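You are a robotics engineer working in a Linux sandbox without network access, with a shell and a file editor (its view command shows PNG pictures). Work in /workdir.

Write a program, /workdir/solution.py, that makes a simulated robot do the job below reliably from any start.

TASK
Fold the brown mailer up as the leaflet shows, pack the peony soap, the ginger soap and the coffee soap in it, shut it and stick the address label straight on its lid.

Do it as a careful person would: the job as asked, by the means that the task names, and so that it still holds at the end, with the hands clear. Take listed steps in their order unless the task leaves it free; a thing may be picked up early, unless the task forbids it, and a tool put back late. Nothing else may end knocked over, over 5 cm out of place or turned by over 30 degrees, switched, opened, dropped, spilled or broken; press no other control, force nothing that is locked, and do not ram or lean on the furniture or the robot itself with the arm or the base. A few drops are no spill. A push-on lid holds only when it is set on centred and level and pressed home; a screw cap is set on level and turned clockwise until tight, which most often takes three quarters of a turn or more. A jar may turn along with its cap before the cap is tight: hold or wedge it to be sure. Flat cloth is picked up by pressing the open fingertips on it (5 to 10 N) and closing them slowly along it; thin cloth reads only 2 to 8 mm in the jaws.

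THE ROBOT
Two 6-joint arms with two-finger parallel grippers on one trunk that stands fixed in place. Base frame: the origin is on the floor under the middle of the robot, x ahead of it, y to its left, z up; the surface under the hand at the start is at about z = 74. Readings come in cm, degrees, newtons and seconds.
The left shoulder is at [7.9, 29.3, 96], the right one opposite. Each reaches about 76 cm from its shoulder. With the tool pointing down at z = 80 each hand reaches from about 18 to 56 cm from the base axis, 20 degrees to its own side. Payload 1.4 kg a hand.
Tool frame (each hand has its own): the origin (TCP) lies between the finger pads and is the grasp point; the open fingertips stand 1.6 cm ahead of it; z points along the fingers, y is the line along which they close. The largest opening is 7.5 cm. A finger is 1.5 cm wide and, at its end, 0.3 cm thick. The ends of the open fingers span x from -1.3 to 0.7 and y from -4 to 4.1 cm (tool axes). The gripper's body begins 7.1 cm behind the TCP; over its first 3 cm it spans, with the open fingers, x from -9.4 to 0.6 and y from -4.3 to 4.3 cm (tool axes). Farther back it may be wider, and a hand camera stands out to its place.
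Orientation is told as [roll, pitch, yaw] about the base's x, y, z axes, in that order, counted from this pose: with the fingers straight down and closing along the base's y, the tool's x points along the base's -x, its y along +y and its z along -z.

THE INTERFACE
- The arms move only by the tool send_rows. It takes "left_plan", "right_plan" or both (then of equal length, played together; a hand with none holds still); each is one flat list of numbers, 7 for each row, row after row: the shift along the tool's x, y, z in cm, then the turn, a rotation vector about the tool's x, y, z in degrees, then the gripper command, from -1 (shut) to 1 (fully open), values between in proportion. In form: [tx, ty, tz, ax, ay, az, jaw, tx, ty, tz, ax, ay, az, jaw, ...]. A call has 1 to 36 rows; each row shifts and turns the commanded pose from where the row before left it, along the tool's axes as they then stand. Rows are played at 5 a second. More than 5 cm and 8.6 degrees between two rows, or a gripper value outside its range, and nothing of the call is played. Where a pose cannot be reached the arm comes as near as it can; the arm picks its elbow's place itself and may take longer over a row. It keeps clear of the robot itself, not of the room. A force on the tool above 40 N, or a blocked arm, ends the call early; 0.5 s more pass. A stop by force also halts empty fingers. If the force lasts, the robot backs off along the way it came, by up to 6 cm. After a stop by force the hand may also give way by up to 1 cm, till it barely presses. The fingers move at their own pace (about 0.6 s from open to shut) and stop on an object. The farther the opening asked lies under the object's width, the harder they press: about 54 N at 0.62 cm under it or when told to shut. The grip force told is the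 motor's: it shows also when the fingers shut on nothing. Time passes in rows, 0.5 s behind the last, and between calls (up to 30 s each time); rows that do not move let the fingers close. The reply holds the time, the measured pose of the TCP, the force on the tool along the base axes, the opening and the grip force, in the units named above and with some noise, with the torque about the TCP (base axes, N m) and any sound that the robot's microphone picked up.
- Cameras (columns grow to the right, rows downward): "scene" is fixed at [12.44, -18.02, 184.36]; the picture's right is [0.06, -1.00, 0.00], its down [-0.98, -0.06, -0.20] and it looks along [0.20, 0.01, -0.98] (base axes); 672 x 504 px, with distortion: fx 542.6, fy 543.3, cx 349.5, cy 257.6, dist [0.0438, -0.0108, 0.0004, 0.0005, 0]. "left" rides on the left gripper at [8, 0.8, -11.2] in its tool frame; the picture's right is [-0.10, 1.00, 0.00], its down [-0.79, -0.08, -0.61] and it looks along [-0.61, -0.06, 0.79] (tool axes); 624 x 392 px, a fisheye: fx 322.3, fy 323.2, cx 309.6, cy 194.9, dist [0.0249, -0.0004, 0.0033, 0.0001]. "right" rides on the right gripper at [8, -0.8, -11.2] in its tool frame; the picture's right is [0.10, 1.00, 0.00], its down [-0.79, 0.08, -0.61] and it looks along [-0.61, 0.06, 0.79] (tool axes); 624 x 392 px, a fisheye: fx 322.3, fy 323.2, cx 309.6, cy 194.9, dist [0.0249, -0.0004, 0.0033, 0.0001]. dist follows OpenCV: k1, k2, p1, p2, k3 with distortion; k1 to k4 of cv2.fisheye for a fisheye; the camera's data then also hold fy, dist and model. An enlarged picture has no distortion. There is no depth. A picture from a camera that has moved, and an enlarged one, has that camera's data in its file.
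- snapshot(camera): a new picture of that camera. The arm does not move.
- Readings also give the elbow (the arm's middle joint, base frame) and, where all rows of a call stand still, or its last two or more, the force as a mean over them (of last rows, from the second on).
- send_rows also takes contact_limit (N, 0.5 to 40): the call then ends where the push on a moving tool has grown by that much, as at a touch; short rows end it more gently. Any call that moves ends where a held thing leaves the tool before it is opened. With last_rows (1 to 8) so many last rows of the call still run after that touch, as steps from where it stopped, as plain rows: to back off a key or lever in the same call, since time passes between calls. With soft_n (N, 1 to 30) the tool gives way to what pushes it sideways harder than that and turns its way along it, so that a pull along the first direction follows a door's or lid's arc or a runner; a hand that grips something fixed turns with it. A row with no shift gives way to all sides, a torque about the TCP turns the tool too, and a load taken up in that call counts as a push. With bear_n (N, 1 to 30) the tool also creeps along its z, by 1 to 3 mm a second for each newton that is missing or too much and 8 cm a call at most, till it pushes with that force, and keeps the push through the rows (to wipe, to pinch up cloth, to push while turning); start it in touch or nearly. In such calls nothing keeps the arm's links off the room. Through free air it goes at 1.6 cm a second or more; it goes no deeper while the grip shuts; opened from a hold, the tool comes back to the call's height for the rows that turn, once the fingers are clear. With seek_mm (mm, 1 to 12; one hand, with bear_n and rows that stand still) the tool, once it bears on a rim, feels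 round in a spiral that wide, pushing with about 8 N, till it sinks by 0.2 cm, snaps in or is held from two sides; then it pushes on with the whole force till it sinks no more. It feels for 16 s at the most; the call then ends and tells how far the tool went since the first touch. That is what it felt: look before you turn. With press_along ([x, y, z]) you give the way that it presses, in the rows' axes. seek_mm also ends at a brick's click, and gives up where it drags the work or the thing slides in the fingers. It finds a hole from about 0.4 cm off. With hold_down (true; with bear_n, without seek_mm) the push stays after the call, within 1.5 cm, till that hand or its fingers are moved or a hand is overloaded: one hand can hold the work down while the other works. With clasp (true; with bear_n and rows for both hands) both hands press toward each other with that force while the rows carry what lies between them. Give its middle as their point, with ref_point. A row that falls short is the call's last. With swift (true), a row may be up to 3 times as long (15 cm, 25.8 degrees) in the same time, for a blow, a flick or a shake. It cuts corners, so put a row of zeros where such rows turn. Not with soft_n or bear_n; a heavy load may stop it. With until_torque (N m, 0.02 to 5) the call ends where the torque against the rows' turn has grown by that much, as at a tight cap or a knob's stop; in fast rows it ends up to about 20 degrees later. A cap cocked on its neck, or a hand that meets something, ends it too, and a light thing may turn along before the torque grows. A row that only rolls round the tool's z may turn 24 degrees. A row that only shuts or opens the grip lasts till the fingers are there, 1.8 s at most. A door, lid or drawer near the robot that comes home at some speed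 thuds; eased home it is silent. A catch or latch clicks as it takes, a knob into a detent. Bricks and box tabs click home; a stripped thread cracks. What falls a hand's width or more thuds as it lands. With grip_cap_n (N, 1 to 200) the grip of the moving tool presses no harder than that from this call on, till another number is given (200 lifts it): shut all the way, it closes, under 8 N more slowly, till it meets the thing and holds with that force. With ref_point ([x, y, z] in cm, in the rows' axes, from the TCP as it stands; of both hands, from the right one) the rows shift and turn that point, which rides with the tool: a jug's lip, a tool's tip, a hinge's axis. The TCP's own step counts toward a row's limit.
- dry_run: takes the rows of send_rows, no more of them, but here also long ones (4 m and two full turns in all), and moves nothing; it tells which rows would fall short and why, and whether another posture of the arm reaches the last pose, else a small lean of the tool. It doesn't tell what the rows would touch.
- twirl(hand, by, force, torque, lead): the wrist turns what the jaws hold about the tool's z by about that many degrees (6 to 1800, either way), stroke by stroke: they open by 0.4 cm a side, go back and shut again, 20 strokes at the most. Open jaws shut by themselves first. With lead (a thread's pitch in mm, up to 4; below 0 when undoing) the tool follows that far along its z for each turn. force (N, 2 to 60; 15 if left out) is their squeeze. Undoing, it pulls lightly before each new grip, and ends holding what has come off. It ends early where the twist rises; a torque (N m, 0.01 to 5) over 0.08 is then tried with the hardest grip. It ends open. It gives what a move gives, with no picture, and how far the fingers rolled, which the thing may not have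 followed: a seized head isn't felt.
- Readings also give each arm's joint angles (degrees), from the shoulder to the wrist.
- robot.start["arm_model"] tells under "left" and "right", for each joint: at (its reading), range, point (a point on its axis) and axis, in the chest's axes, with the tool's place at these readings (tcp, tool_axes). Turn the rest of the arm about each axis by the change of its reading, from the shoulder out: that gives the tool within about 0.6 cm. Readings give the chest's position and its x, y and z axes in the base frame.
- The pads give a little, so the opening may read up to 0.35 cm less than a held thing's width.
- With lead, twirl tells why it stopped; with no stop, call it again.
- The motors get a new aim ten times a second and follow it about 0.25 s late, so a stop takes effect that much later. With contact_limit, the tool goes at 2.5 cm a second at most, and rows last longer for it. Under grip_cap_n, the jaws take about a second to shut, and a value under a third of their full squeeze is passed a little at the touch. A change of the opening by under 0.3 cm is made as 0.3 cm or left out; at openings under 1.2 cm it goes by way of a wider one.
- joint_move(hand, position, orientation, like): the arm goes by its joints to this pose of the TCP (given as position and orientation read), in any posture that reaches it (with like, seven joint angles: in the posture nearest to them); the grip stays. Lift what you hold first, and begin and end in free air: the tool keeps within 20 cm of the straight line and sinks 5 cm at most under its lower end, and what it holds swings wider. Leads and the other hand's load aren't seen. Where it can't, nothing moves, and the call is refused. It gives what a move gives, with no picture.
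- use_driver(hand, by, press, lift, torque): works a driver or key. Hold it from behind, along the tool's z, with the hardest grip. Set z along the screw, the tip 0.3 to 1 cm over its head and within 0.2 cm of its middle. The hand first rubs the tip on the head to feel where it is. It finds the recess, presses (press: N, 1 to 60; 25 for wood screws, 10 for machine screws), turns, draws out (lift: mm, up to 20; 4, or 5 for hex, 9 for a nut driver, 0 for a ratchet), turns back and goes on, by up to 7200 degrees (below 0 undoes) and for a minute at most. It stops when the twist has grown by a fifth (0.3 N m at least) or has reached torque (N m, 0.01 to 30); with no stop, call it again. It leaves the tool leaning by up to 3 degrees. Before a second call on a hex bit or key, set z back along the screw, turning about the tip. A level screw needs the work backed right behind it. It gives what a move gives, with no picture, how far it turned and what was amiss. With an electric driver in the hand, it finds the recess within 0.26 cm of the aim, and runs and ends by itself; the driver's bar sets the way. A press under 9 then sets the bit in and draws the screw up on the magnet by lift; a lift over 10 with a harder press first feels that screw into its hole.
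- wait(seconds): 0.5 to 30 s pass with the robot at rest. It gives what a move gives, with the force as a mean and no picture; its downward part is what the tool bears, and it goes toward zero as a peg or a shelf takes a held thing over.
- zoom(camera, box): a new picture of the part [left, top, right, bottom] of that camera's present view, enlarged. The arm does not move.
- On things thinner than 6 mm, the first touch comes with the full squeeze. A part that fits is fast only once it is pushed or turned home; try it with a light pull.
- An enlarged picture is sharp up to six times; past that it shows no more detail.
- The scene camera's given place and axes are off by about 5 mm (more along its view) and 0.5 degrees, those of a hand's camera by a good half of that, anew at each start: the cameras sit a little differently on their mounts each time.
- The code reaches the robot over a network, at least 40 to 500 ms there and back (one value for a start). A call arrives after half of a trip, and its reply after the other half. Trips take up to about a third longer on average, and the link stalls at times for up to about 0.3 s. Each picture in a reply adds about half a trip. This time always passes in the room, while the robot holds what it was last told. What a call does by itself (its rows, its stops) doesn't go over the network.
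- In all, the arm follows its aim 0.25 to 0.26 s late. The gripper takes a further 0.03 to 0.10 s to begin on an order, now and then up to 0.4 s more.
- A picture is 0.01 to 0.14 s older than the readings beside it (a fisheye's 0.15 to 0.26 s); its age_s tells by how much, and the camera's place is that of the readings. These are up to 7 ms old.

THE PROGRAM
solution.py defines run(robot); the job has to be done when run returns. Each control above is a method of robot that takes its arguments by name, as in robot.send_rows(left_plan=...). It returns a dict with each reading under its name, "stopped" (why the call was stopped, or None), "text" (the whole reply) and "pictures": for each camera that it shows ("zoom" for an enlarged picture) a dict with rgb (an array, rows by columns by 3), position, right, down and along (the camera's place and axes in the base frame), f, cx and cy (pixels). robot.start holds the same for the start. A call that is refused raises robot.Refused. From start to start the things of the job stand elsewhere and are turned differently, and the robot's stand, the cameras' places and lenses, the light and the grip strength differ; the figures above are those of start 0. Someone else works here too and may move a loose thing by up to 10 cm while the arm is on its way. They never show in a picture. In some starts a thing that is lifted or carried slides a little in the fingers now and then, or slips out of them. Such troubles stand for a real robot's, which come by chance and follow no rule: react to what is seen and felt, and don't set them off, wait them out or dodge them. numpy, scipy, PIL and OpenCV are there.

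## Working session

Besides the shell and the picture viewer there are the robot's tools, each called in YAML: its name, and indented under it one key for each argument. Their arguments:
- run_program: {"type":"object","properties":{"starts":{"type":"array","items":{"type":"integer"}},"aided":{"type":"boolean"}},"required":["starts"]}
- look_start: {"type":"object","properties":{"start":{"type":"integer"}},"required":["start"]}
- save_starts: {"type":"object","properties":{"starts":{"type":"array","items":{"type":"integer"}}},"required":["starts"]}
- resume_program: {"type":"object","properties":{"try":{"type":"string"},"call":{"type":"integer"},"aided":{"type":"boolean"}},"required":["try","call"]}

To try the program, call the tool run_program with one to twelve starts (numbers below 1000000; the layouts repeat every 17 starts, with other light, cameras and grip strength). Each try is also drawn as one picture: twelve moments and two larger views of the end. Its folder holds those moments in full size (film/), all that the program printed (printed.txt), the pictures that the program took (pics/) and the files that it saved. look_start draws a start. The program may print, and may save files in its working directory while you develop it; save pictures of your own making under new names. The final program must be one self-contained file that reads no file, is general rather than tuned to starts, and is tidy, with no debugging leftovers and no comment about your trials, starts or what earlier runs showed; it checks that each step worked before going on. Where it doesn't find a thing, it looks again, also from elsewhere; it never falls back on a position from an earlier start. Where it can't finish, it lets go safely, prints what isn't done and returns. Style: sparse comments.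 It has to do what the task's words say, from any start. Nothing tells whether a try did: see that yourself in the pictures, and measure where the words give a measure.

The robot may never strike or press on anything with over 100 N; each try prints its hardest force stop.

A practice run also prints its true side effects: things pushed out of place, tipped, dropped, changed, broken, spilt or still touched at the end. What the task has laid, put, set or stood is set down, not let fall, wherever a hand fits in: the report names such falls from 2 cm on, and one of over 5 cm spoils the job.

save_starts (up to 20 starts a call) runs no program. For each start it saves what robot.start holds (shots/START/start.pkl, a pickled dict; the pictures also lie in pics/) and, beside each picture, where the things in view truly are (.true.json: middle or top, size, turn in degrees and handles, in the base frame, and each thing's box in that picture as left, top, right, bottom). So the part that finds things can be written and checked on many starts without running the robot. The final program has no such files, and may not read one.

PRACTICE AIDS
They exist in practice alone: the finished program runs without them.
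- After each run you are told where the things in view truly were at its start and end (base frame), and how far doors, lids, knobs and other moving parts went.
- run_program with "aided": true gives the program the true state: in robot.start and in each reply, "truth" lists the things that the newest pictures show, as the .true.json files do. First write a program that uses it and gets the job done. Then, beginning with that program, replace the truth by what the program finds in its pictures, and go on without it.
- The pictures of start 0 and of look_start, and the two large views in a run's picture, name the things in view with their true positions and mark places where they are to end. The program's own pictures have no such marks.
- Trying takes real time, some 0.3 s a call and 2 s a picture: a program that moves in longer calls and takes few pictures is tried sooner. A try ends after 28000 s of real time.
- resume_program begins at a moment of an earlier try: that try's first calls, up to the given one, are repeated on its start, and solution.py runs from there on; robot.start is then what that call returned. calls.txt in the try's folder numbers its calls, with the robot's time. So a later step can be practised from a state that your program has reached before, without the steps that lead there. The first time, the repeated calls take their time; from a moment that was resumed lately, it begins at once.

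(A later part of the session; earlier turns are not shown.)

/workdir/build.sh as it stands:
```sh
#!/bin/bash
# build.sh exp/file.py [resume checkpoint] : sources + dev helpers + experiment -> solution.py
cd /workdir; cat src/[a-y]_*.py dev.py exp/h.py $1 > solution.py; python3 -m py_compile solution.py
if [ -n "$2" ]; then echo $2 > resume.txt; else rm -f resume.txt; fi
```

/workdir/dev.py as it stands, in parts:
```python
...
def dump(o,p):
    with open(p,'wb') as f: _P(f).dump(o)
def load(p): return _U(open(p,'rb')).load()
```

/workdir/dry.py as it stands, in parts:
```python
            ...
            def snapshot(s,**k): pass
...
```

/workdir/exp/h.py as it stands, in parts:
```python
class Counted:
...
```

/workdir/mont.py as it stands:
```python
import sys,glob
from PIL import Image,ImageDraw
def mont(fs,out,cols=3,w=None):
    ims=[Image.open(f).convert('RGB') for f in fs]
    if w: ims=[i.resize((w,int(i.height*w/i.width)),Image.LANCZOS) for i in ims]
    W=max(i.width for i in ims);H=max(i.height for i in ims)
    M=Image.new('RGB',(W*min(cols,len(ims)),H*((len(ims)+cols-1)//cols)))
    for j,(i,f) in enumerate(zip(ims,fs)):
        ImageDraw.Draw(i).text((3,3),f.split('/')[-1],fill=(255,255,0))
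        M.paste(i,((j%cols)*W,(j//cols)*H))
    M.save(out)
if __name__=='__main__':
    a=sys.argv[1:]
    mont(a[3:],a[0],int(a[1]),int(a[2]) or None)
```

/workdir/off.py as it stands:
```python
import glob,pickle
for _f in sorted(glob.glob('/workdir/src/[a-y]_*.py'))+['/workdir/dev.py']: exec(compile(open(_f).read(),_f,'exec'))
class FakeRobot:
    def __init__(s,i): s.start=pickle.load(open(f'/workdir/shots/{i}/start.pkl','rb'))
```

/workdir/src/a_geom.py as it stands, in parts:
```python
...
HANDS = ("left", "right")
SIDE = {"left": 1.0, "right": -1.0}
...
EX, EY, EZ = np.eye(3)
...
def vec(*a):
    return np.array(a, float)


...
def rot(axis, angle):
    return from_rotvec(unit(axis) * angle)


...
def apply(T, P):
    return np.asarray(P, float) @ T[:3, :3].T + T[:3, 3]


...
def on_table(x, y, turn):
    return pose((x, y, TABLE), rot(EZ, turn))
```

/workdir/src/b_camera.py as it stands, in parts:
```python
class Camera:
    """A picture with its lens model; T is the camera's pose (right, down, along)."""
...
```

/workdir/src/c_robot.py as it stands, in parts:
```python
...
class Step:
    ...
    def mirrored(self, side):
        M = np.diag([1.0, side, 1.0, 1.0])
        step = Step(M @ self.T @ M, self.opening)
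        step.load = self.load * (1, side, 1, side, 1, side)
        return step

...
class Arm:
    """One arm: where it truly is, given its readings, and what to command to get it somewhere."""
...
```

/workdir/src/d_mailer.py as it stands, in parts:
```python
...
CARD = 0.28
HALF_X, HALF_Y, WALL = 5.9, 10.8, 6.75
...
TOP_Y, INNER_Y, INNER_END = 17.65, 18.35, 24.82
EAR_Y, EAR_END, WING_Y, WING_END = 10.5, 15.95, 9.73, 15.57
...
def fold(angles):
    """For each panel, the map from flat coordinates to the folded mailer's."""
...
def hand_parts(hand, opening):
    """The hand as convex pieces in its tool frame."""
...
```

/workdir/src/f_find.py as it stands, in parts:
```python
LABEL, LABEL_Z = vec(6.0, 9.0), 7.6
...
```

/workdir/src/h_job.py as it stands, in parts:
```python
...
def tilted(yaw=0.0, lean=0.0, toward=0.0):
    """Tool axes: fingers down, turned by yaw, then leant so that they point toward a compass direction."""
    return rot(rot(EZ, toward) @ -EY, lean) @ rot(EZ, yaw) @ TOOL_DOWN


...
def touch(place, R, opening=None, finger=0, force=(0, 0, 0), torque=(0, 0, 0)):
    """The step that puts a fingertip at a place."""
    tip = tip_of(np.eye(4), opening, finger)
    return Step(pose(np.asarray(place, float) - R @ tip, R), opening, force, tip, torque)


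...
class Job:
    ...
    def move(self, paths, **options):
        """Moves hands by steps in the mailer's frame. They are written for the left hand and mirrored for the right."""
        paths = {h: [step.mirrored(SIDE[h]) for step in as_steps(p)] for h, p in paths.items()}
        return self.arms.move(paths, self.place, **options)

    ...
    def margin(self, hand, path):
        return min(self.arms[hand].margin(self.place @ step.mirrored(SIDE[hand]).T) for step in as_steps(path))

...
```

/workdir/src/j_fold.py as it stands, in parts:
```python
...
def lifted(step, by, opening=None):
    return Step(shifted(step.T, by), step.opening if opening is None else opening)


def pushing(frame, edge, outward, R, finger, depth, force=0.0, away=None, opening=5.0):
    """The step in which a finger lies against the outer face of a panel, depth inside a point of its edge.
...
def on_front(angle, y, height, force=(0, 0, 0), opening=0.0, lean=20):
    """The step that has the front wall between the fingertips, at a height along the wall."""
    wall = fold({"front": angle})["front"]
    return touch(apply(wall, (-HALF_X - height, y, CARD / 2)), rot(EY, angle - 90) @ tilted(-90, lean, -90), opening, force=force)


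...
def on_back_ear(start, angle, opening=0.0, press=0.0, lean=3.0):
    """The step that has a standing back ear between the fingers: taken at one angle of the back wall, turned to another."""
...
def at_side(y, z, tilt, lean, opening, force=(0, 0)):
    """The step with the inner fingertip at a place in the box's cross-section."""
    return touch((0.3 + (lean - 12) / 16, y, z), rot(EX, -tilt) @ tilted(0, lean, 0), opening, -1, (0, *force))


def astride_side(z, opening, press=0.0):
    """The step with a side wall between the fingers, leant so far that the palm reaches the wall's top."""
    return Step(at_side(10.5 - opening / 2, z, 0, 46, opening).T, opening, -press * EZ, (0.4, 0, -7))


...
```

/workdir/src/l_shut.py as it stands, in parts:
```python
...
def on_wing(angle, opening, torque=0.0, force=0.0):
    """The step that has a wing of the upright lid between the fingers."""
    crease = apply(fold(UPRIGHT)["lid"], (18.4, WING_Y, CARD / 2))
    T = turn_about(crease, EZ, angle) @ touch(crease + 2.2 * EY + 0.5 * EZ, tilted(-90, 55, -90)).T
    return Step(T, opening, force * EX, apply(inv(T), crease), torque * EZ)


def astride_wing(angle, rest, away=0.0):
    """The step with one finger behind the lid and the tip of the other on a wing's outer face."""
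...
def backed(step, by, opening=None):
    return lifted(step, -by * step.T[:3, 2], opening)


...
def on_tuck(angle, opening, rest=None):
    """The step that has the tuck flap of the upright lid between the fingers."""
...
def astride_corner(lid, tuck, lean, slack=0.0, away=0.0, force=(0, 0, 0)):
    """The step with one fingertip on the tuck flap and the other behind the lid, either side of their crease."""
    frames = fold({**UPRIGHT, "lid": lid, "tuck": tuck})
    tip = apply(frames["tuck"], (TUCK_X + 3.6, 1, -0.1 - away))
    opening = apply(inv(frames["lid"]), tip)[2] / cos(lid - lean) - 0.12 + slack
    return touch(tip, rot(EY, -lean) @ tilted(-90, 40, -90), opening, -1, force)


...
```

resume_program:
  try: "071_start10"
  call: 275
  aided: true

```text
start 10: the program ran to its end; ended at 535 s after 25 calls; force stops 0; side effects: none; picture: runs/072_start10/film.png
truly, at the start (base frame, cm): brown mailer middle [37.3, -3.3, 74.1], turned -107.0 degrees; peony soap middle [35.1, 31.4, 75.0], turned -165.0 degrees; brown mailer inside top [37.7, -3.4, 74.3], turned -107.0 degrees; ginger soap middle [59.8, 26.1, 75.0], turned -124.0 degrees; coffee soap middle [49.0, 29.2, 75.0], turned -1.0 degrees; address label middle [38.6, -40.0, 81.6], turned -86.0 degrees; brown mailer right outer wall middle [33.2, -16.9, 74.1], turned to -0.0 degrees (shut 90.0, open 0.0); brown mailer front wall middle [28.4, -0.6, 74.1], turned to 0.0 degrees (shut 90.0, open 0.0); brown mailer right front ear middle [24.7, -13.2, 74.1], turned to -0.0 degrees (shut 90.0, open 0.0); brown mailer right wall top middle [32.1, -20.5, 74.1], turned to 0.0 degrees (shut 90.0, open 0.0); brown mailer back wall middle [46.2, -6.0, 74.1], turned to -0.0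 degrees (shut 90.0, open 0.0); brown mailer right back ear middle [42.3, -18.5, 74.1], turned to 0.0 degrees (shut 90.0, open 0.0); brown mailer right inner wall middle [31.0, -24.0, 74.1], turned to 0.0 degrees (shut 90.0, open 0.0); brown mailer left front ear middle [32.3, 11.9, 74.1], turned to -0.0 degrees (shut 90.0, open 0.0); brown mailer left outer wall middle [41.4, 10.3, 74.1], turned to -0.0 degrees (shut 90.0, open 0.0); brown mailer right lid wing middle [51.4, -20.3, 74.1], turned to 0.0 degrees (shut 90.0, open 0.0)
truly, at the end (base frame, cm): brown mailer middle [37.4, 3.0, 74.1], turned -100.0 degrees; peony soap middle [35.1, 31.4, 75.0], turned -165.0 degrees; ginger soap middle [59.8, 26.1, 75.0], turned -124.0 degrees; coffee soap middle [49.0, 29.2, 75.0], turned -1.0 degrees; address label middle [37.3, 2.0, 80.9], turned -101.0 degrees; brown mailer right wall top middle [35.6, -7.4, 81.0], turned to 86.7 degrees (shut 90.0, open 0.0); brown mailer left wall top middle [39.2, 13.4, 81.0], turned to 81.7 degrees (shut 90.0, open 0.0); brown mailer left front ear middle [36.0, 13.9, 77.4], turned to 89.5 degrees (shut 90.0, open 0.0); brown mailer right lid wing middle [36.0, -6.0, 78.2], turned to 103.2 degrees (shut 90.0, open 0.0); brown mailer left lid wing middle [39.1, 12.0, 78.3], turned to 103.2 degrees (shut 90.0, open 0.0); brown mailer left inner wall middle [39.2, 13.0, 77.7], turned to 97.6 degrees (shut 90.0, open 0.0); brown mailer right inner wall middle [35.7, -7.0, 77.6], turned to 92.6 degrees (shut 90.0, open 0.0); brown mailer left outer wall middle [39.3, 13.7, 77.6], turned to 89.7 degrees (shut 90.0, open 0.0); brown mailer right outer wall middle [35.6, -7.7, 77.6], turned to 89.6 degrees (shut 90.0, open 0.0); brown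 mailer lid middle [37.5, 3.0, 80.7], turned to 91.4 degrees (shut 90.0, open 0.0); brown mailer front wall middle [31.6, 4.0, 77.5], turned to 89.4 degrees (shut 90.0, open 0.0)
truly, parts that move: brown mailer right outer wall turns from 90 (shut) to 0 (open) degrees: -0 at the start, -0 to 89.6 on the way, 89.6 at the end; brown mailer front wall turns from 90 (shut) to 0 (open) degrees: 0 at the start, 0 to 89.4 on the way, 89.4 at the end; brown mailer right front ear turns from 90 (shut) to 0 (open) degrees: -0 at the start, -0 to -0 on the way, -0 at the end; brown mailer right wall top turns from 90 (shut) to 0 (open) degrees: 0 at the start, 0 to 86.8 on the way, 86.7 at the end; brown mailer back wall turns from 90 (shut) to 0 (open) degrees: -0 at the start, -0 to 90.9 on the way, 90.9 at the end; brown mailer right back ear turns from 90 (shut) to 0 (open) degrees: 0 at the start, 0 to 89.5 on the way, 89.5 at the end; brown mailer right inner wall turns from 90 (shut) to 0 (open) degrees: 0 at the start, 0 to 92.6 on the way, 92.6 at the end; brown mailer left front ear turns from 90 (shut) to 0 (open) degrees: -0 at the start, -0 to 89.5 on the way, 89.5 at the end
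  look279  [108 198] [37.29  3.14] -9.2 rt90/87 rw100/103 ri90/93 lt90/82 lw100/103 li90/98
over (array([ 0.5, -1.6, 14.3]), np.float64(-3.8000000000000007), 34, [85.5, 91.1]) [-1.62  0.51 15.8 ] w 0.0 x [-0.  0.  0.] 
== over call 279
u5.5 (array([ 0.6, -1.6, 10.6]), np.float64(-3.8000000000000007), 33, [81.8, 87.4]) [-1.64  0.52 12.14] w 0.0 x [1. 0. 1.] 
u4 (array([ 0.5, -1.7,  9.5]), np.float64(-2.8000000000000007), 29, [81.0, 86.0]) [-1.86  0.54 10.67] w 0.0 x [0. 1. 1.] 
u2.5 (array([ 0.5, -1.5,  8.7]), np.float64(-0.8000000000000007), 19, [81.0, 84.4]) [-2.09  0.96  9.11] w 0.0 x [0. 1. 2.] 
u1.5 (array([ 0.4, -1.4,  8.2]), np.float64(-0.8000000000000007), 12, [80.9, 83.4]) [-2.19  1.23  8.11] w 0.0 x [0. 1. 1.] 
u0.7 (array([ 0.2, -1.3,  7.8]), np.float64(-1.8000000000000007), 4, [80.9, 82.7]) [-2.46  1.28  7.33] w 0.0 x [1. 0. 1.] 
held (array([ 0.2, -1.3,  7.6]), np.float64(-1.8000000000000007), 2, [80.8, 82.5]) [-2.38  1.38  7.14] w 0.0 x [ 1. -0.  1.] 
r r[-0.6 4. 7. ] e[-0.9 0.5 0.1][ 2. 1. -0.] x[ 1. -2. -10.] w3.1 M[ 0.1 -0.1] -1 B91 F89 lfe90 li98 lt82 L92 ri93 ro90 rt87 rw103 T88 
== held call 289
open (array([ 0.2, -1.4,  7.8]), np.float64(-1.8000000000000007), 2, [80.8, 82.9]) [-2.15  1.34  7.99] w 1.41 x [-0.  1.  0.] 
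b1 (array([ 0.2, -1.2,  7.5]), np.float64(-1.8000000000000007), 2, [80.8, 82.3]) [-2.69  2.17  7.93] w 1.41 x [-0.  1.  1.] 
b2 (array([ 0.2, -1.1,  6.9]), np.float64(-1.8000000000000007), 2, [80.8, 81.1]) [-3.24  2.98  7.9 ] w 1.41 x [-0.  1.  1.] 
b4 (array([ 0.2, -1.1,  6.9]), np.float64(-1.8000000000000007), 2, [80.8, 81.1]) [-4.37  4.82  7.86] w 1.41 x [ 0. -1.  0.] 
end (array([ 0.2, -1.1,  6.9]), np.float64(-1.8000000000000007), 2, [80.7, 81.1]) [-5.93  7.1  12.57] w 1.41 x [-1.  3.  1.] 
e M[ 0.1 -0.1] -1 lo90 lw103 
== stuck call 300
```

```bash
cd /workdir; python3 mont.py pics/a.png 3 0 $(ls runs/072_start10/pics/*.png | tail -9)
```

```text
(no output)
```

View /workdir/pics/a.png

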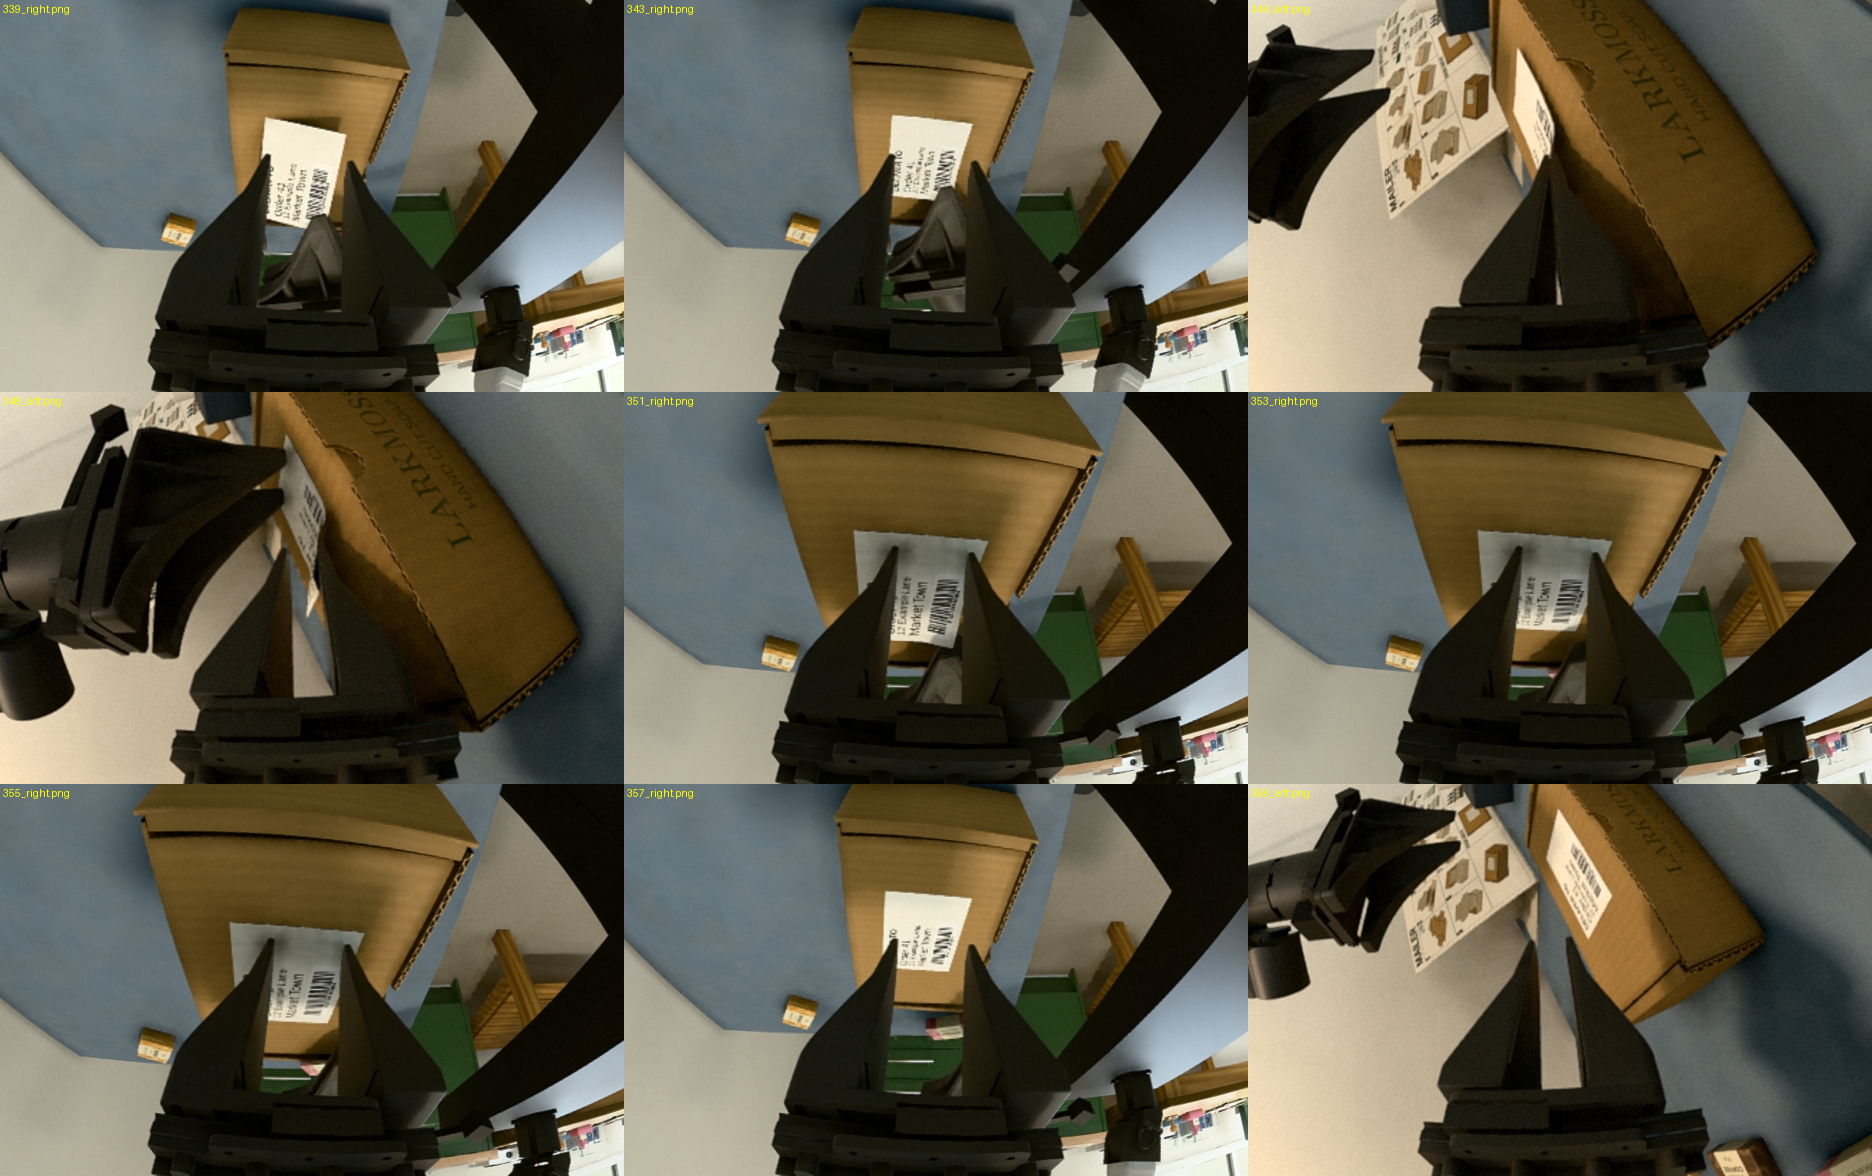

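```bash
cd /workdir
cat maps.py | head -40; python3 -c "
from PIL import Image;print(Image.open('pics/maps.png').size)"
```

```text
exec(open('/workdir/off.py').read())
import json
EDGE={0:19.6,1:25.8,2:24.5,3:29.5,4:30,5:22.5,6:29,7:25.3,8:30.5,9:20,10:25.5,11:24.5,12:20,13:31,14:34,15:24.5,16:20.7}
def things(i):
    out={}
    for f in sorted(glob.glob(f'/workdir/shots/{i}/pics/*.true.json')):
        d=json.load(open(f))
        for t in d['things']: out[t['name']+('' if 'soap' in t['name'] or 'label' in t['name'] or 'mailer' in t['name'] else str(t['centre']))]=t
    return out
if __name__=='__main__':
  ims=[];k=3
  for i in range(17):
    im=np.full((80*k,130*k,3),255,np.uint8);px=lambda P:np.int32(np.c_[(60-P[:,1])*k,(90-P[:,0])*k])
    for x in range(10,90,10): cv2.polylines(im,[px(np.array([[x,60],[x,-70]]))],0,(225,225,225))
    for y in range(-70,60,10): cv2.polylines(im,[px(np.array([[10,y],[90,y]]))],0,(225,225,225) if y else (170,170,170))
    cv2.polylines(im,[px(np.array([[EDGE[i],60],[EDGE[i],-70]]))],0,(255,0,0),2)
    T=things(i)
    for n,t in T.items():
        if n=='brown mailer':
            B=on_table(*t['centre'][:2],t['yaw']+90)
            for p in PANELS.values(): cv2.polylines(im,[px(apply(B,[(x,y,0) for x,y in p[3]]))],1,(30,90,160))
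        elif 'mailer' not in n:
            B=on_table(*t['centre'][:2],t['yaw']);a,b=t['size'][0]/2,t['size'][1]/2
            cv2.polylines(im,[px(apply(B,[(a,b,0),(-a,b,0),(-a,-b,0),(a,-b,0)]))],1,(200,0,200) if 'soap' in n else (0,150,0) if 'label' in n else (0,0,0))
    cv2.putText(im,str(i),(4,18),0,.6,(0,0,0),2);cv2.rectangle(im,(0,0),(130*k-1,80*k-1),0);ims.append(im)
  ims+=[ims[0]*0]*3
  cv2.imwrite('pics/maps.png',np.vstack([np.hstack(ims[r*4:r*4+4]) for r in range(5)]))
(1560, 1200)
```

View /workdir/pics/maps.png

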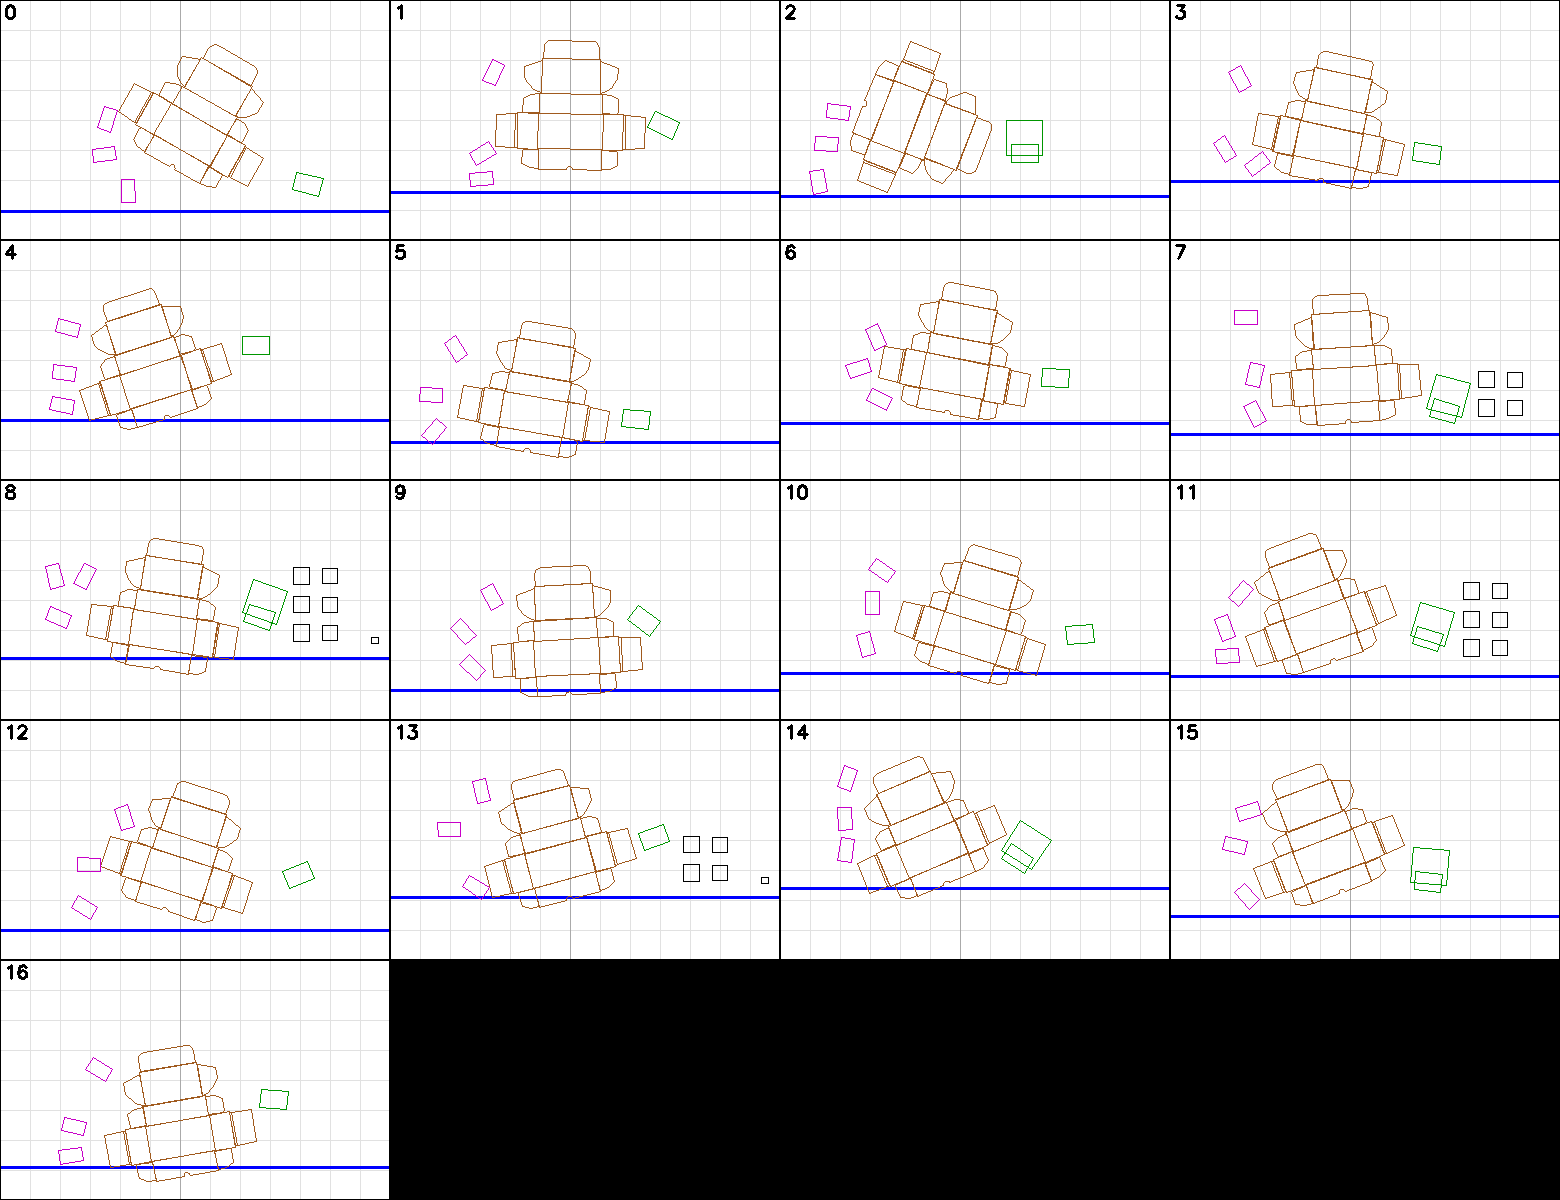

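```bash
cd /workdir && cat exp/e25.py | head -40; cat exp/e12.py; ls exp
```

```text
def sides(J):
    raise_back(J)
    J.travel({'left':touch((-1,19,11),tilted(-30,27,-40),0)})
    J.track.may_have_moved(.4,1.5);J.look('left');S(J,'alone',['right'])
    if 'DRY' not in globals() and true_angles(tru(J)).get('back',85)<70: raise Failed('back')
    roll_side(J,'left')
    let_go(J,['right'],by=vec(-4,0,7))
    J.travel({'right':touch((-3,19,11),tilted(-30,27,-40),0)})
    carry_box(J,'left',J.place@pose((0,10,0)))
    J.look('right');S(J,'carried')
    roll_side(J,'right')
    let_go(J,['right']);J.move({'right':touch((-3,17,12),tilted(-30,27,-40),7.5)})
    carry_box(J,'left',J.place@pose((0,-6,0)))
    let_go(J,['left'])
    J.travel({h:touch((-3,17,12),tilted(-30,27,-40),7.5) for h in HANDS})
    J.track.may_have_moved(.6,2);J.look(*HANDS);S(J,'box',[])
def lid(J):
    fold_wings(J)
    J.move({h:touch((-2,20,17),tilted(-70,50,-60),7.5) for h in HANDS},rest=3)
    J.track.may_have_moved(1,3);J.look(*HANDS);S(J,'wings',[])
    ckpt(J,'wings')
    start_tuck(J,'left')
    J.track.may_have_moved(1,3);J.look('right');S(J,'tuck',[]);cheat(J)
    shut_lid(J,'left')
    J.arms.wait(2);J.track.may_have_moved(1,3);J.look(*HANDS);S(J,'shut',[])
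    ckpt(J,'shut')
def run(robot):
    J,resumed=begin(robot)
    J.travel({'right':PARK})
    pry_front(J,'left')
    for h in HANDS:
        pry_back_ear(J,h)
        pry_side(J,h)
        J.travel({h:PARK})
    ckpt(J,'pried')
    stand_front(J)
    for h in HANDS: turn_in_front_ear(J,h);S(J,'fear',[])
    for h in HANDS: turn_in_back_ear(J,h);S(J,'bear',[])
    ckpt(J,'ears')
    sides(J)
def drag(J,target):
    R=tilted(0,10,-70);Y=14
    for _ in range(3):
        D=inv(J.place)@target
        if norm(D[:2,3])<.7 and abs(heading(D))<1.5: break
        J.move({h:touch((0,Y,1.5),R,0) for h in HANDS},rest=1)
        J.move({h:[touch((0,Y,.3),R,0),touch((0,Y,.3),R,0,force=(0,0,-5))] for h in HANDS},speed=4,rest=1);S(J,'down')
        n=int(max(norm(D[:2,3])/3,abs(heading(D))/8))+2;start=J.place
        for s in [*np.arange(1,n+1)/n,1]:
            B=blend(start,target,s);paths={}
            for h in HANDS:
                step=touch((0,Y,.3),R,0).mirrored(SIDE[h]).placed(B)
                v=(apply(step.T,(.3,0,1.6))-apply(J.arms[h].at,(.3,0,1.6)))*(1,1,0)
                f=max(2,J.arms[h].exerted()@unit(v))*v/max(norm(v),.4)
                paths[h]=Step(step.T,0,f+(0,0,-5))
            J.arms.move(paths,speed=6,spin=20,rest=1);J.track.place=B;S(J,'drag')
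        tips=[apply(J.arms[h].at,(.3,0,1.6)) for h in HANDS]
        J.track.place=on_table(*np.mean(tips,0)[:2],atan2(*(tips[0]-tips[1])[1::-1])-90)
        J.move({h:[touch((0,Y,.3),R,0),touch((0,12,10),R,7.5)] for h in HANDS},rest=2)
        J.track.may_have_moved(1,4);J.look(*HANDS)
def run(robot):
    J,resumed=begin(robot)
    if not resumed: calibrate(J);ckpt(J,'cal')
    drag(J,on_table(39,-1.5,0));J.look(*HANDS);S(J,'end');ckpt(J,'placed')
e1.py
e10.py
e11.py
e12.py
e13.py
e14.py
e15.py
e16.py
e17.py
e18.py
e19.py
e2.py
e20.py
e21.py
e22.py
e23.py
e24.py
e25.py
e26.py
e27.py
e28.py
e29.py
e3.py
e30.py
e31.py
e32.py
e33.py
e34.py
e35.py
e36.py
e37.py
e4.py
e5.py
e6.py
e7.py
e8.py
e9.py
h.py
```

```bash
cd /workdir && cat > t9.py <<'E'
exec(open('/workdir/off.py').read())
st=pickle.load(open('shots/10/start.pkl','rb'));K=Arm('left',st).kin
def rolled(hinge,outward,R,a):
    hinge,outward=vec(*hinge,CARD),vec(*outward,0);return touch(hinge,rot(np.cross(outward,EZ),a)@R,6,-np.sign(R[:,1]@outward)).T
F=lambda name,a,edge,out,R,d,**k:pushing(fold({**k,name:a})[name],edge,out,R,np.sign(R[:,1]@vec(*out,0)),d).T
OPS={
'pryside':[[rolled((0,INNER_Y),(0,1),tilted(0,l,0),a) for a in(0,58)] for l in(10,18,26)],
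'pryear':[[rolled((8.6,EAR_Y),(0,1),tilted(0,l,0),a) for a in(0,53)] for l in(15,22,28)],
'pryfront':[[rolled((-HALF_X,6),(-1,0),tilted(-90,l,-90),a) for a in(0,46)] for l in(12,20,27)],
'bear':[[F('left back ear',a,(8.7,EAR_END),(0,1),tilted(0,30,-50),1.6) for a in(20,90,168)]+[touch((1,5.5,0),tilted(0,5,0),5).T,touch((3.8,5.5,0),tilted(0,5,0),5).T]],
'front':[[F('front',a,(-12.65,6.5),(-1,0),rot(EY,-l)@tilted(-90,27,-90),1.8) for a in(20,90,170)] for l in(20,30)],
'fear':[[on_front(88,5.5,4.3).T,on_front(88,5.5,9).T]+[touch(p,tilted(0,12,-90),0).T for p in((-9,14,4),(-9,14,9),(-4,7,4))]],
'raise':[[on_back_ear(a,b).T for a,b in((0,0),(0,29),(29,58),(58,58),(58,87))]+[lifted(on_back_ear(58,58),5*EZ).T]],
'roll':[[at_side(25.8,6,45,12,0).T,at_side(25.1,1.5,45,12,0).T,at_side(8.8,8.2,45,38,4.5).T,at_side(6.2,6.1,15,41,5).T]],
'lock':[[astride_side(1.7,1).T,lifted(astride_side(1.7,1),8*EZ).T]],
'wing':[[backed(on_wing(0,3.5),6).T,on_wing(0,0).T,on_wing(125,0).T,astride_wing(60,60).T,astride_wing(178,60).T]],
'tuck':[[on_tuck(0,0).T,on_tuck(74,0).T,astride_corner(0,39,5).T,astride_corner(4,116,-12).T,astride_corner(66,116,32).T]],
}
import sys
for name,opts in OPS.items():
    print(name,' (left hand; rows x=36,40,44,48; cols y=-24..18 step 6; blocks th=-20,0,20)')
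    for x in (36,40,44,48):
        print('  ',' | '.join(' '.join('%3d'%max(-9,min(30,max(min(K.margin(on_table(x,y,th)@T) for T in o) for o in opts))) for y in range(-24,19,6)) for th in(-20,0,20)))
E
python3 t9.py
```

```text
pryside  (left hand; rows x=36,40,44,48; cols y=-24..18 step 6; blocks th=-20,0,20)
    -9   5  26  28  30  30  30  30 |  -9  -9  -2  17  29  30  30  29 |  -9  -9  -9  -5   8  16  23  30
    -9  -9  26  28  29  30  30  30 |  -9  -9  -6  17  28  29  30  30 |  -9  -9  -9  -9   5  20  27  30
    -9  -9  26  28  30  30  30  30 |  -9  -9  -9  16  27  29  30  30 |  -9  -9  -9  -9   2  17  29  30
    -9  -9   6  28  30  30  30  30 |  -9  -9  -9  12  26  28  29  30 |  -9  -9  -9  -9  -3  14  28  30
pryear  (left hand; rows x=36,40,44,48; cols y=-24..18 step 6; blocks th=-20,0,20)
    -9  -9  -9  22  30  30  30  30 |  -9  -9  -9  -9  23  30  30  30 |  -9  -9  -9  -9  -2  15  30  30
    -9  -9  -9   2  30  30  30  30 |  -9  -9  -9  -9  18  30  30  30 |  -9  -9  -9  -9  -9  10  28  30
    -9  -9  -9  -9  27  30  30  30 |  -9  -9  -9  -9  -7  30  30  30 |  -9  -9  -9  -9  -9   2  23  30
    -9  -9  -9  -9   0  30  30  30 |  -9  -9  -9  -9  -9   8  30  30 |  -9  -9  -9  -9  -9  -9  12  30
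pryfront  (left hand; rows x=36,40,44,48; cols y=-24..18 step 6; blocks th=-20,0,20)
    -9  -9  -9  -9  -4   0   1   4 |  -9   2  19  21  20  18  15  12 |  29  30  30  30  30  30  25  22
    -9  -9  -9  -9  -9  -9  -7  -4 |  -9  -9   2   9  10   9   7   4 |   0  30  30  30  30  30  28  22
    -9  -9  -9  -9  -9  -9  -9  -9 |  -9  -9  -9  -9  -3  -1  -2  -4 |  -9   5  30  30  30  27  21  14
    -9  -9  -9  -9  -9  -9  -9  -9 |  -9  -9  -9  -9  -9  -9  -9  -9 |  -9  -9   0  23  22  17  12   5
bear  (left hand; rows x=36,40,44,48; cols y=-24..18 step 6; blocks th=-20,0,20)
    -9  -9  -9  28  30  30  30  30 |  -9  -9  15  30  30  30  30  30 |  -9   0  30  30  30  30  30  30
    -9  -9  -9  -2  30  30  30  30 |  -9  -9  -9  24  30  30  30  30 |  -9  -9  15  30  30  30  30  30
    -9  -9  -9  -9  -1  26  30  27 |  -9  -9  -9  -7  24  30  30  30 |  -9  -9  -9  21  30  30  30  30
    -9  -9  -9  -9  -9  -9  -7  -9 |  -9  -9  -9  -9  -9  13  30  30 |  -9  -9  -9  -9  16  30  30  30
front  (left hand; rows x=36,40,44,48; cols y=-24..18 step 6; blocks th=-20,0,20)
    30  30  30  30  26  20  15  -4 |  30  30  30  30  24  14   7   6 |  30  30  30  30  30  20   9   1
    30  30  30  30  30  28  13  -2 |  30  30  30  30  30  21  16  15 |  30  30  30  30  30  25  15   9
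    30  30  30  30  30  25  12  -1 |  30  30  30  30  30  30  25  24 |  30  30  30  30  30  30  23  17
    14  30  30  30  30  23  11   0 |  26  30  30  30  30  30  30  30 |  12  30  30  30  30  30  30  26
fear  (left hand; rows x=36,40,44,48; cols y=-24..18 step 6; blocks th=-20,0,20)
    -9  20  30  30  30  30  26  13 |   8  30  30  30  30  30  30  30 |   2  30  30  30  30  26  23  24
    -9  -7  29  30  30  30  24  12 |  -9  28  30  30  30  30  30  30 |  -9  30  30  30  30  30  30  30
    -9  -9   0  27  30  30  22  11 |  -9   0  30  30  30  30  30  30 |  -9  16  30  30  30  30  30  30
    -9  -9  -9  -3  21  24  20  11 |  -9  -9   6  30  30  30  30  30 |  -9  -5  30  30  30  30  30  30
raise  (left hand; rows x=36,40,44,48; cols y=-24..18 step 6; blocks th=-20,0,20)
    -9  -9  -9  -9  10  26  29  30 |  -9  -9  -3  23  29  30  30  30 |  -9  14  24  30  30  30  30  25
    -9  -9  -9  -9  -9   0  16  24 |  -9  -9  -9  -4  21  27  29  30 |  -9  -9  17  25  30  30  30  30
    -9  -9  -9  -9  -9  -9  -9  -9 |  -9  -9  -9  -9  -9   3  15  20 |  -9  -9  -9  15  24  28  30  30
    -9  -9  -9  -9  -9  -9  -9  -9 |  -9  -9  -9  -9  -9  -9  -9  -9 |  -9  -9  -9  -9   0  14  22  23
roll  (left hand; rows x=36,40,44,48; cols y=-24..18 step 6; blocks th=-20,0,20)
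    30  30  30  30  25  13   0  -9 |  30  30  30  26  20  19  21  18 |  20  12   7   8   7   2   1   6
    30  30  30  26  15   1  -9  -9 |  30  30  30  30  30  28  29  15 |  27  20  16  17  15  11  10  14
    -3   4   5   0  -9  -9  -9  -9 |  30  30  30  30  30  30  25  10 |  30  29  26  26  24  20  19  23
    -9  -9  -9  -9  -9  -9  -9  -9 |  30  30  30  30  30  30  20   0 |  20  30  30  30  30  29  29  30
lock  (left hand; rows x=36,40,44,48; cols y=-24..18 step 6; blocks th=-20,0,20)
    30  30  30  30  30  30  26  25 |  30  30  30  30  30  25  18  15 |  17  30  30  30  30  27  17  10
    30  30  30  30  30  30  30  30 |  30  30  30  30  30  30  27  25 |   6  30  30  30  30  30  25  19
    30  30  30  30  30  30  30  30 |  27  30  30  30  30  30  30  30 |  -6  30  30  30  30  30  30  28
     6  30  30  30  30  30  30  30 |   6  30  30  30  30  30  30  30 |  -9  28  30  30  30  30  30  30
wing  (left hand; rows x=36,40,44,48; cols y=-24..18 step 6; blocks th=-20,0,20)
    -9   8  10   2  -7  -9  -9  -9 |  -9  -9  13  24  20  14  -5  -9 |  -9  -9  -9  -6   0   9  20   2
    -9  -9  -9  -9  -9  -9  -9  -9 |  -9  -9  14  23  20  14  -2  -9 |  -9  -9  -9  -6   6  16  20  10
    -9  -9  -9  -9  -9  -9  -9  -9 |  -9  -9   4  22  20   8  -5  -9 |  -9  -9  -9  -9  11  23  20  15
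    -9  -9  -9  -9  -9  -9  -9  -9 |  -9  -9  -9  22  14   0  -9  -9 |  -9  -9  -9  -9  10  24  20  16
tuck  (left hand; rows x=36,40,44,48; cols y=-24..18 step 6; blocks th=-20,0,20)
    -9  -9  -9   1   7   6   2  -1 |  -9  -6  28  28  23  13   6   2 |  -5  30  30  30  28  17   7   0
    -9  -9  -9  -9  -9  -5  -6  -9 |  -9  -9  -2  24  25  21  14  10 |  -9  12  30  30  29  23  14   8
    -9  -9  -9  -9  -9  -9  -9  -9 |  -9  -9  -9  -9  10  13   8   2 |  -9  -9  18  30  30  26  22  16
    -9  -9  -9  -9  -9  -9  -9  -9 |  -9  -9  -9  -9  -9  -9  -9  -9 |  -9  -9  -9  12  30  29  26  21
```

```bash
cd /workdir && cat > exp/e38.py <<'E'
def run(robot):
    t0=_time.time()
    J=Job(Counted(robot));out={}
    out['start']=robot.start
    def shoot(tag,poses):
        J.arms.move({h:touch(p,R,7.5).mirrored(SIDE[h]) for h,(p,R) in zip(HANDS,poses)},rest=3)
        for h in HANDS:
            out[tag+h]=(robot.snapshot(camera=h),J.arms[h].aim)
    shoot('a',[((36,13,102),tilted(0,36,-10))]*2)
    shoot('b',[((44,34,98),tilted(0,40,5)),((44,30,102),tilted(0,40,0))])
    out['scene']=robot.snapshot(camera='scene')
    shoot('c',[((30,33,98),tilted(0,12,5)),((30,30,100),tilted(0,14,0))])
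    pickle.dump(out,open('survey.pkl','wb'))
    print('wall %.0f %.0f'%(t0%10000,_time.time()%10000))
E
./build.sh exp/e38.py; cat > t10.py <<'E'
exec(open('/workdir/off.py').read())
K=Arm('left',FakeRobot(10).start).kin
for p,R in (((36,13,102),tilted(0,36,-10)),((44,34,98),tilted(0,40,5)),((44,30,102),tilted(0,40,0)),((30,33,98),tilted(0,12,5)),((30,30,100),tilted(0,14,0))):
    T=touch(p,R,7.5).T;C=T@Arm('left',FakeRobot(10).start).eye;print(K.margin(T),C[:3,3],C[:3,2])
E
python3 t10.py
```

```text
37.709380373126464 [ 22.37  14.86 107.76] [ 0.95 -0.12 -0.28]
55.57192253582667 [ 29.9   34.26 102.87] [ 0.98 -0.03 -0.22]
46.4293885995306 [ 29.9   30.82 106.8 ] [ 0.98 -0.06 -0.21]
19.386292635273577 [ 19.81  33.6  108.88] [ 0.76 -0.05 -0.65]
16.602040107468213 [ 19.43  30.82 110.5 ] [ 0.78 -0.06 -0.62]
```

```bash
cd /workdir && cat > exp/e38.py <<'E'
SURVEY=[touch((40,19,93),tilted(-90,28,-10),7.5),touch((42,34,93),tilted(-85,26,5),7.5),touch((40,46,92),tilted(-70,28,35),7.5)]
def run(robot):
    t0=_time.time()
    J=Job(Counted(robot));out={}
    out['start']=robot.start
    for k,step in enumerate(SURVEY):
        J.arms.move({h:step.mirrored(SIDE[h]) for h in HANDS},rest=3)
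        for h in HANDS:
            out[k,h]=(robot.snapshot(camera=h),J.arms[h].aim)
    out['scene']=robot.snapshot(camera='scene')
    pickle.dump(out,open('survey.pkl','wb'))
    print('wall %.0f %.0f'%(t0%10000,_time.time()%10000))
E
./build.sh exp/e38.py; cat > t10.py <<'E'
exec(open('/workdir/off.py').read());exec(open('exp/e38.py').read())
A=Arm('left',FakeRobot(10).start);K=A.kin
for s in SURVEY:
    T=s.T;C=T@A.eye;print(K.margin(T),C[:3,3],C[:3,2],min(apply(T,p)[:,2].min() for p in hand_parts('left',7.5)))
for i in range(17):
    s=FakeRobot(i).start;print(i,s['left_position'],s['right_position'],s['left_orientation'],Camera(s['pictures']['scene']).T[:3,3].round())
E
python3 t10.py
```

```text
52.86296984628228 [ 34.99  27.74 104.  ] [ 0.3  -0.67 -0.68] 91.12211005212832
34.99068695680856 [ 36.49  41.26 104.81] [ 0.34 -0.58 -0.74] 91.24651541284369
32.412300792785786 [ 32.96  49.91 104.56] [ 0.48 -0.37 -0.8 ] 90.10104544407916
0 [35.35, 17.86, 95.45] [30.61, -13.03, 100.05] [0.1, -0.4, -0.3] [ 12. -18. 184.]
1 [31.58, 24.0, 98.1] [26.04, -7.59, 100.82] [0.5, -0.4, -0.1] [ 17. -91. 148.]
2 [32.18, 38.09, 101.02] [26.71, 4.86, 95.66] [0.0, -0.4, -0.2] [-27. -97. 220.]
3 [29.92, 26.02, 95.38] [27.03, -3.2, 95.53] [0.4, -0.3, -0.3] [ 22. -69. 160.]
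4 [31.81, 29.16, 95.41] [26.98, -1.35, 95.56] [-0.1, -0.4, -0.3] [ 24. -83. 144.]
5 [30.16, 43.6, 99.7] [26.95, 1.76, 95.57] [0.7, -0.1, 0.3] [-21. -46. 158.]
6 [35.75, 27.67, 95.45] [26.7, -5.42, 98.2] [-0.7, -0.3, -0.1] [ 25. -74. 156.]
7 [32.84, 28.62, 95.48] [29.25, -41.02, 95.26] [0.0, -0.4, -0.3] [-77. 134. 221.]
8 [20.42, 51.97, 100.86] [30.13, -39.18, 95.01] [0.5, 0.2, 0.6] [ 10. -57. 166.]
9 [28.95, 26.97, 95.41] [26.97, -3.44, 95.49] [0.4, -0.3, -0.2] [ 16. -74. 162.]
10 [24.22, 48.66, 97.63] [32.32, -8.09, 95.51] [0.5, 0.3, 0.5] [ -3. -74. 152.]
11 [29.53, 36.63, 99.11] [30.97, -36.91, 95.34] [0.6, 0.0, -1.1] [ 19. -62. 167.]
12 [32.93, 22.04, 97.78] [26.59, -5.66, 98.57] [0.3, -0.5, -0.3] [ 21. -96. 128.]
13 [32.22, 29.91, 95.45] [29.33, -40.78, 95.2] [-0.1, -0.3, -0.1] [ 26. -71. 161.]
14 [27.38, 28.62, 95.39] [27.21, -1.86, 95.53] [0.2, -0.4, -0.1] [-15.  78. 176.]
15 [20.3, 52.0, 98.65] [27.07, -2.87, 95.52] [0.5, 0.5, 0.4] [  3.  48. 172.]
16 [31.2, 24.1, 98.61] [26.85, -3.72, 95.51] [-0.5, -0.1, -0.4] [ 22. -94. 139.]
```

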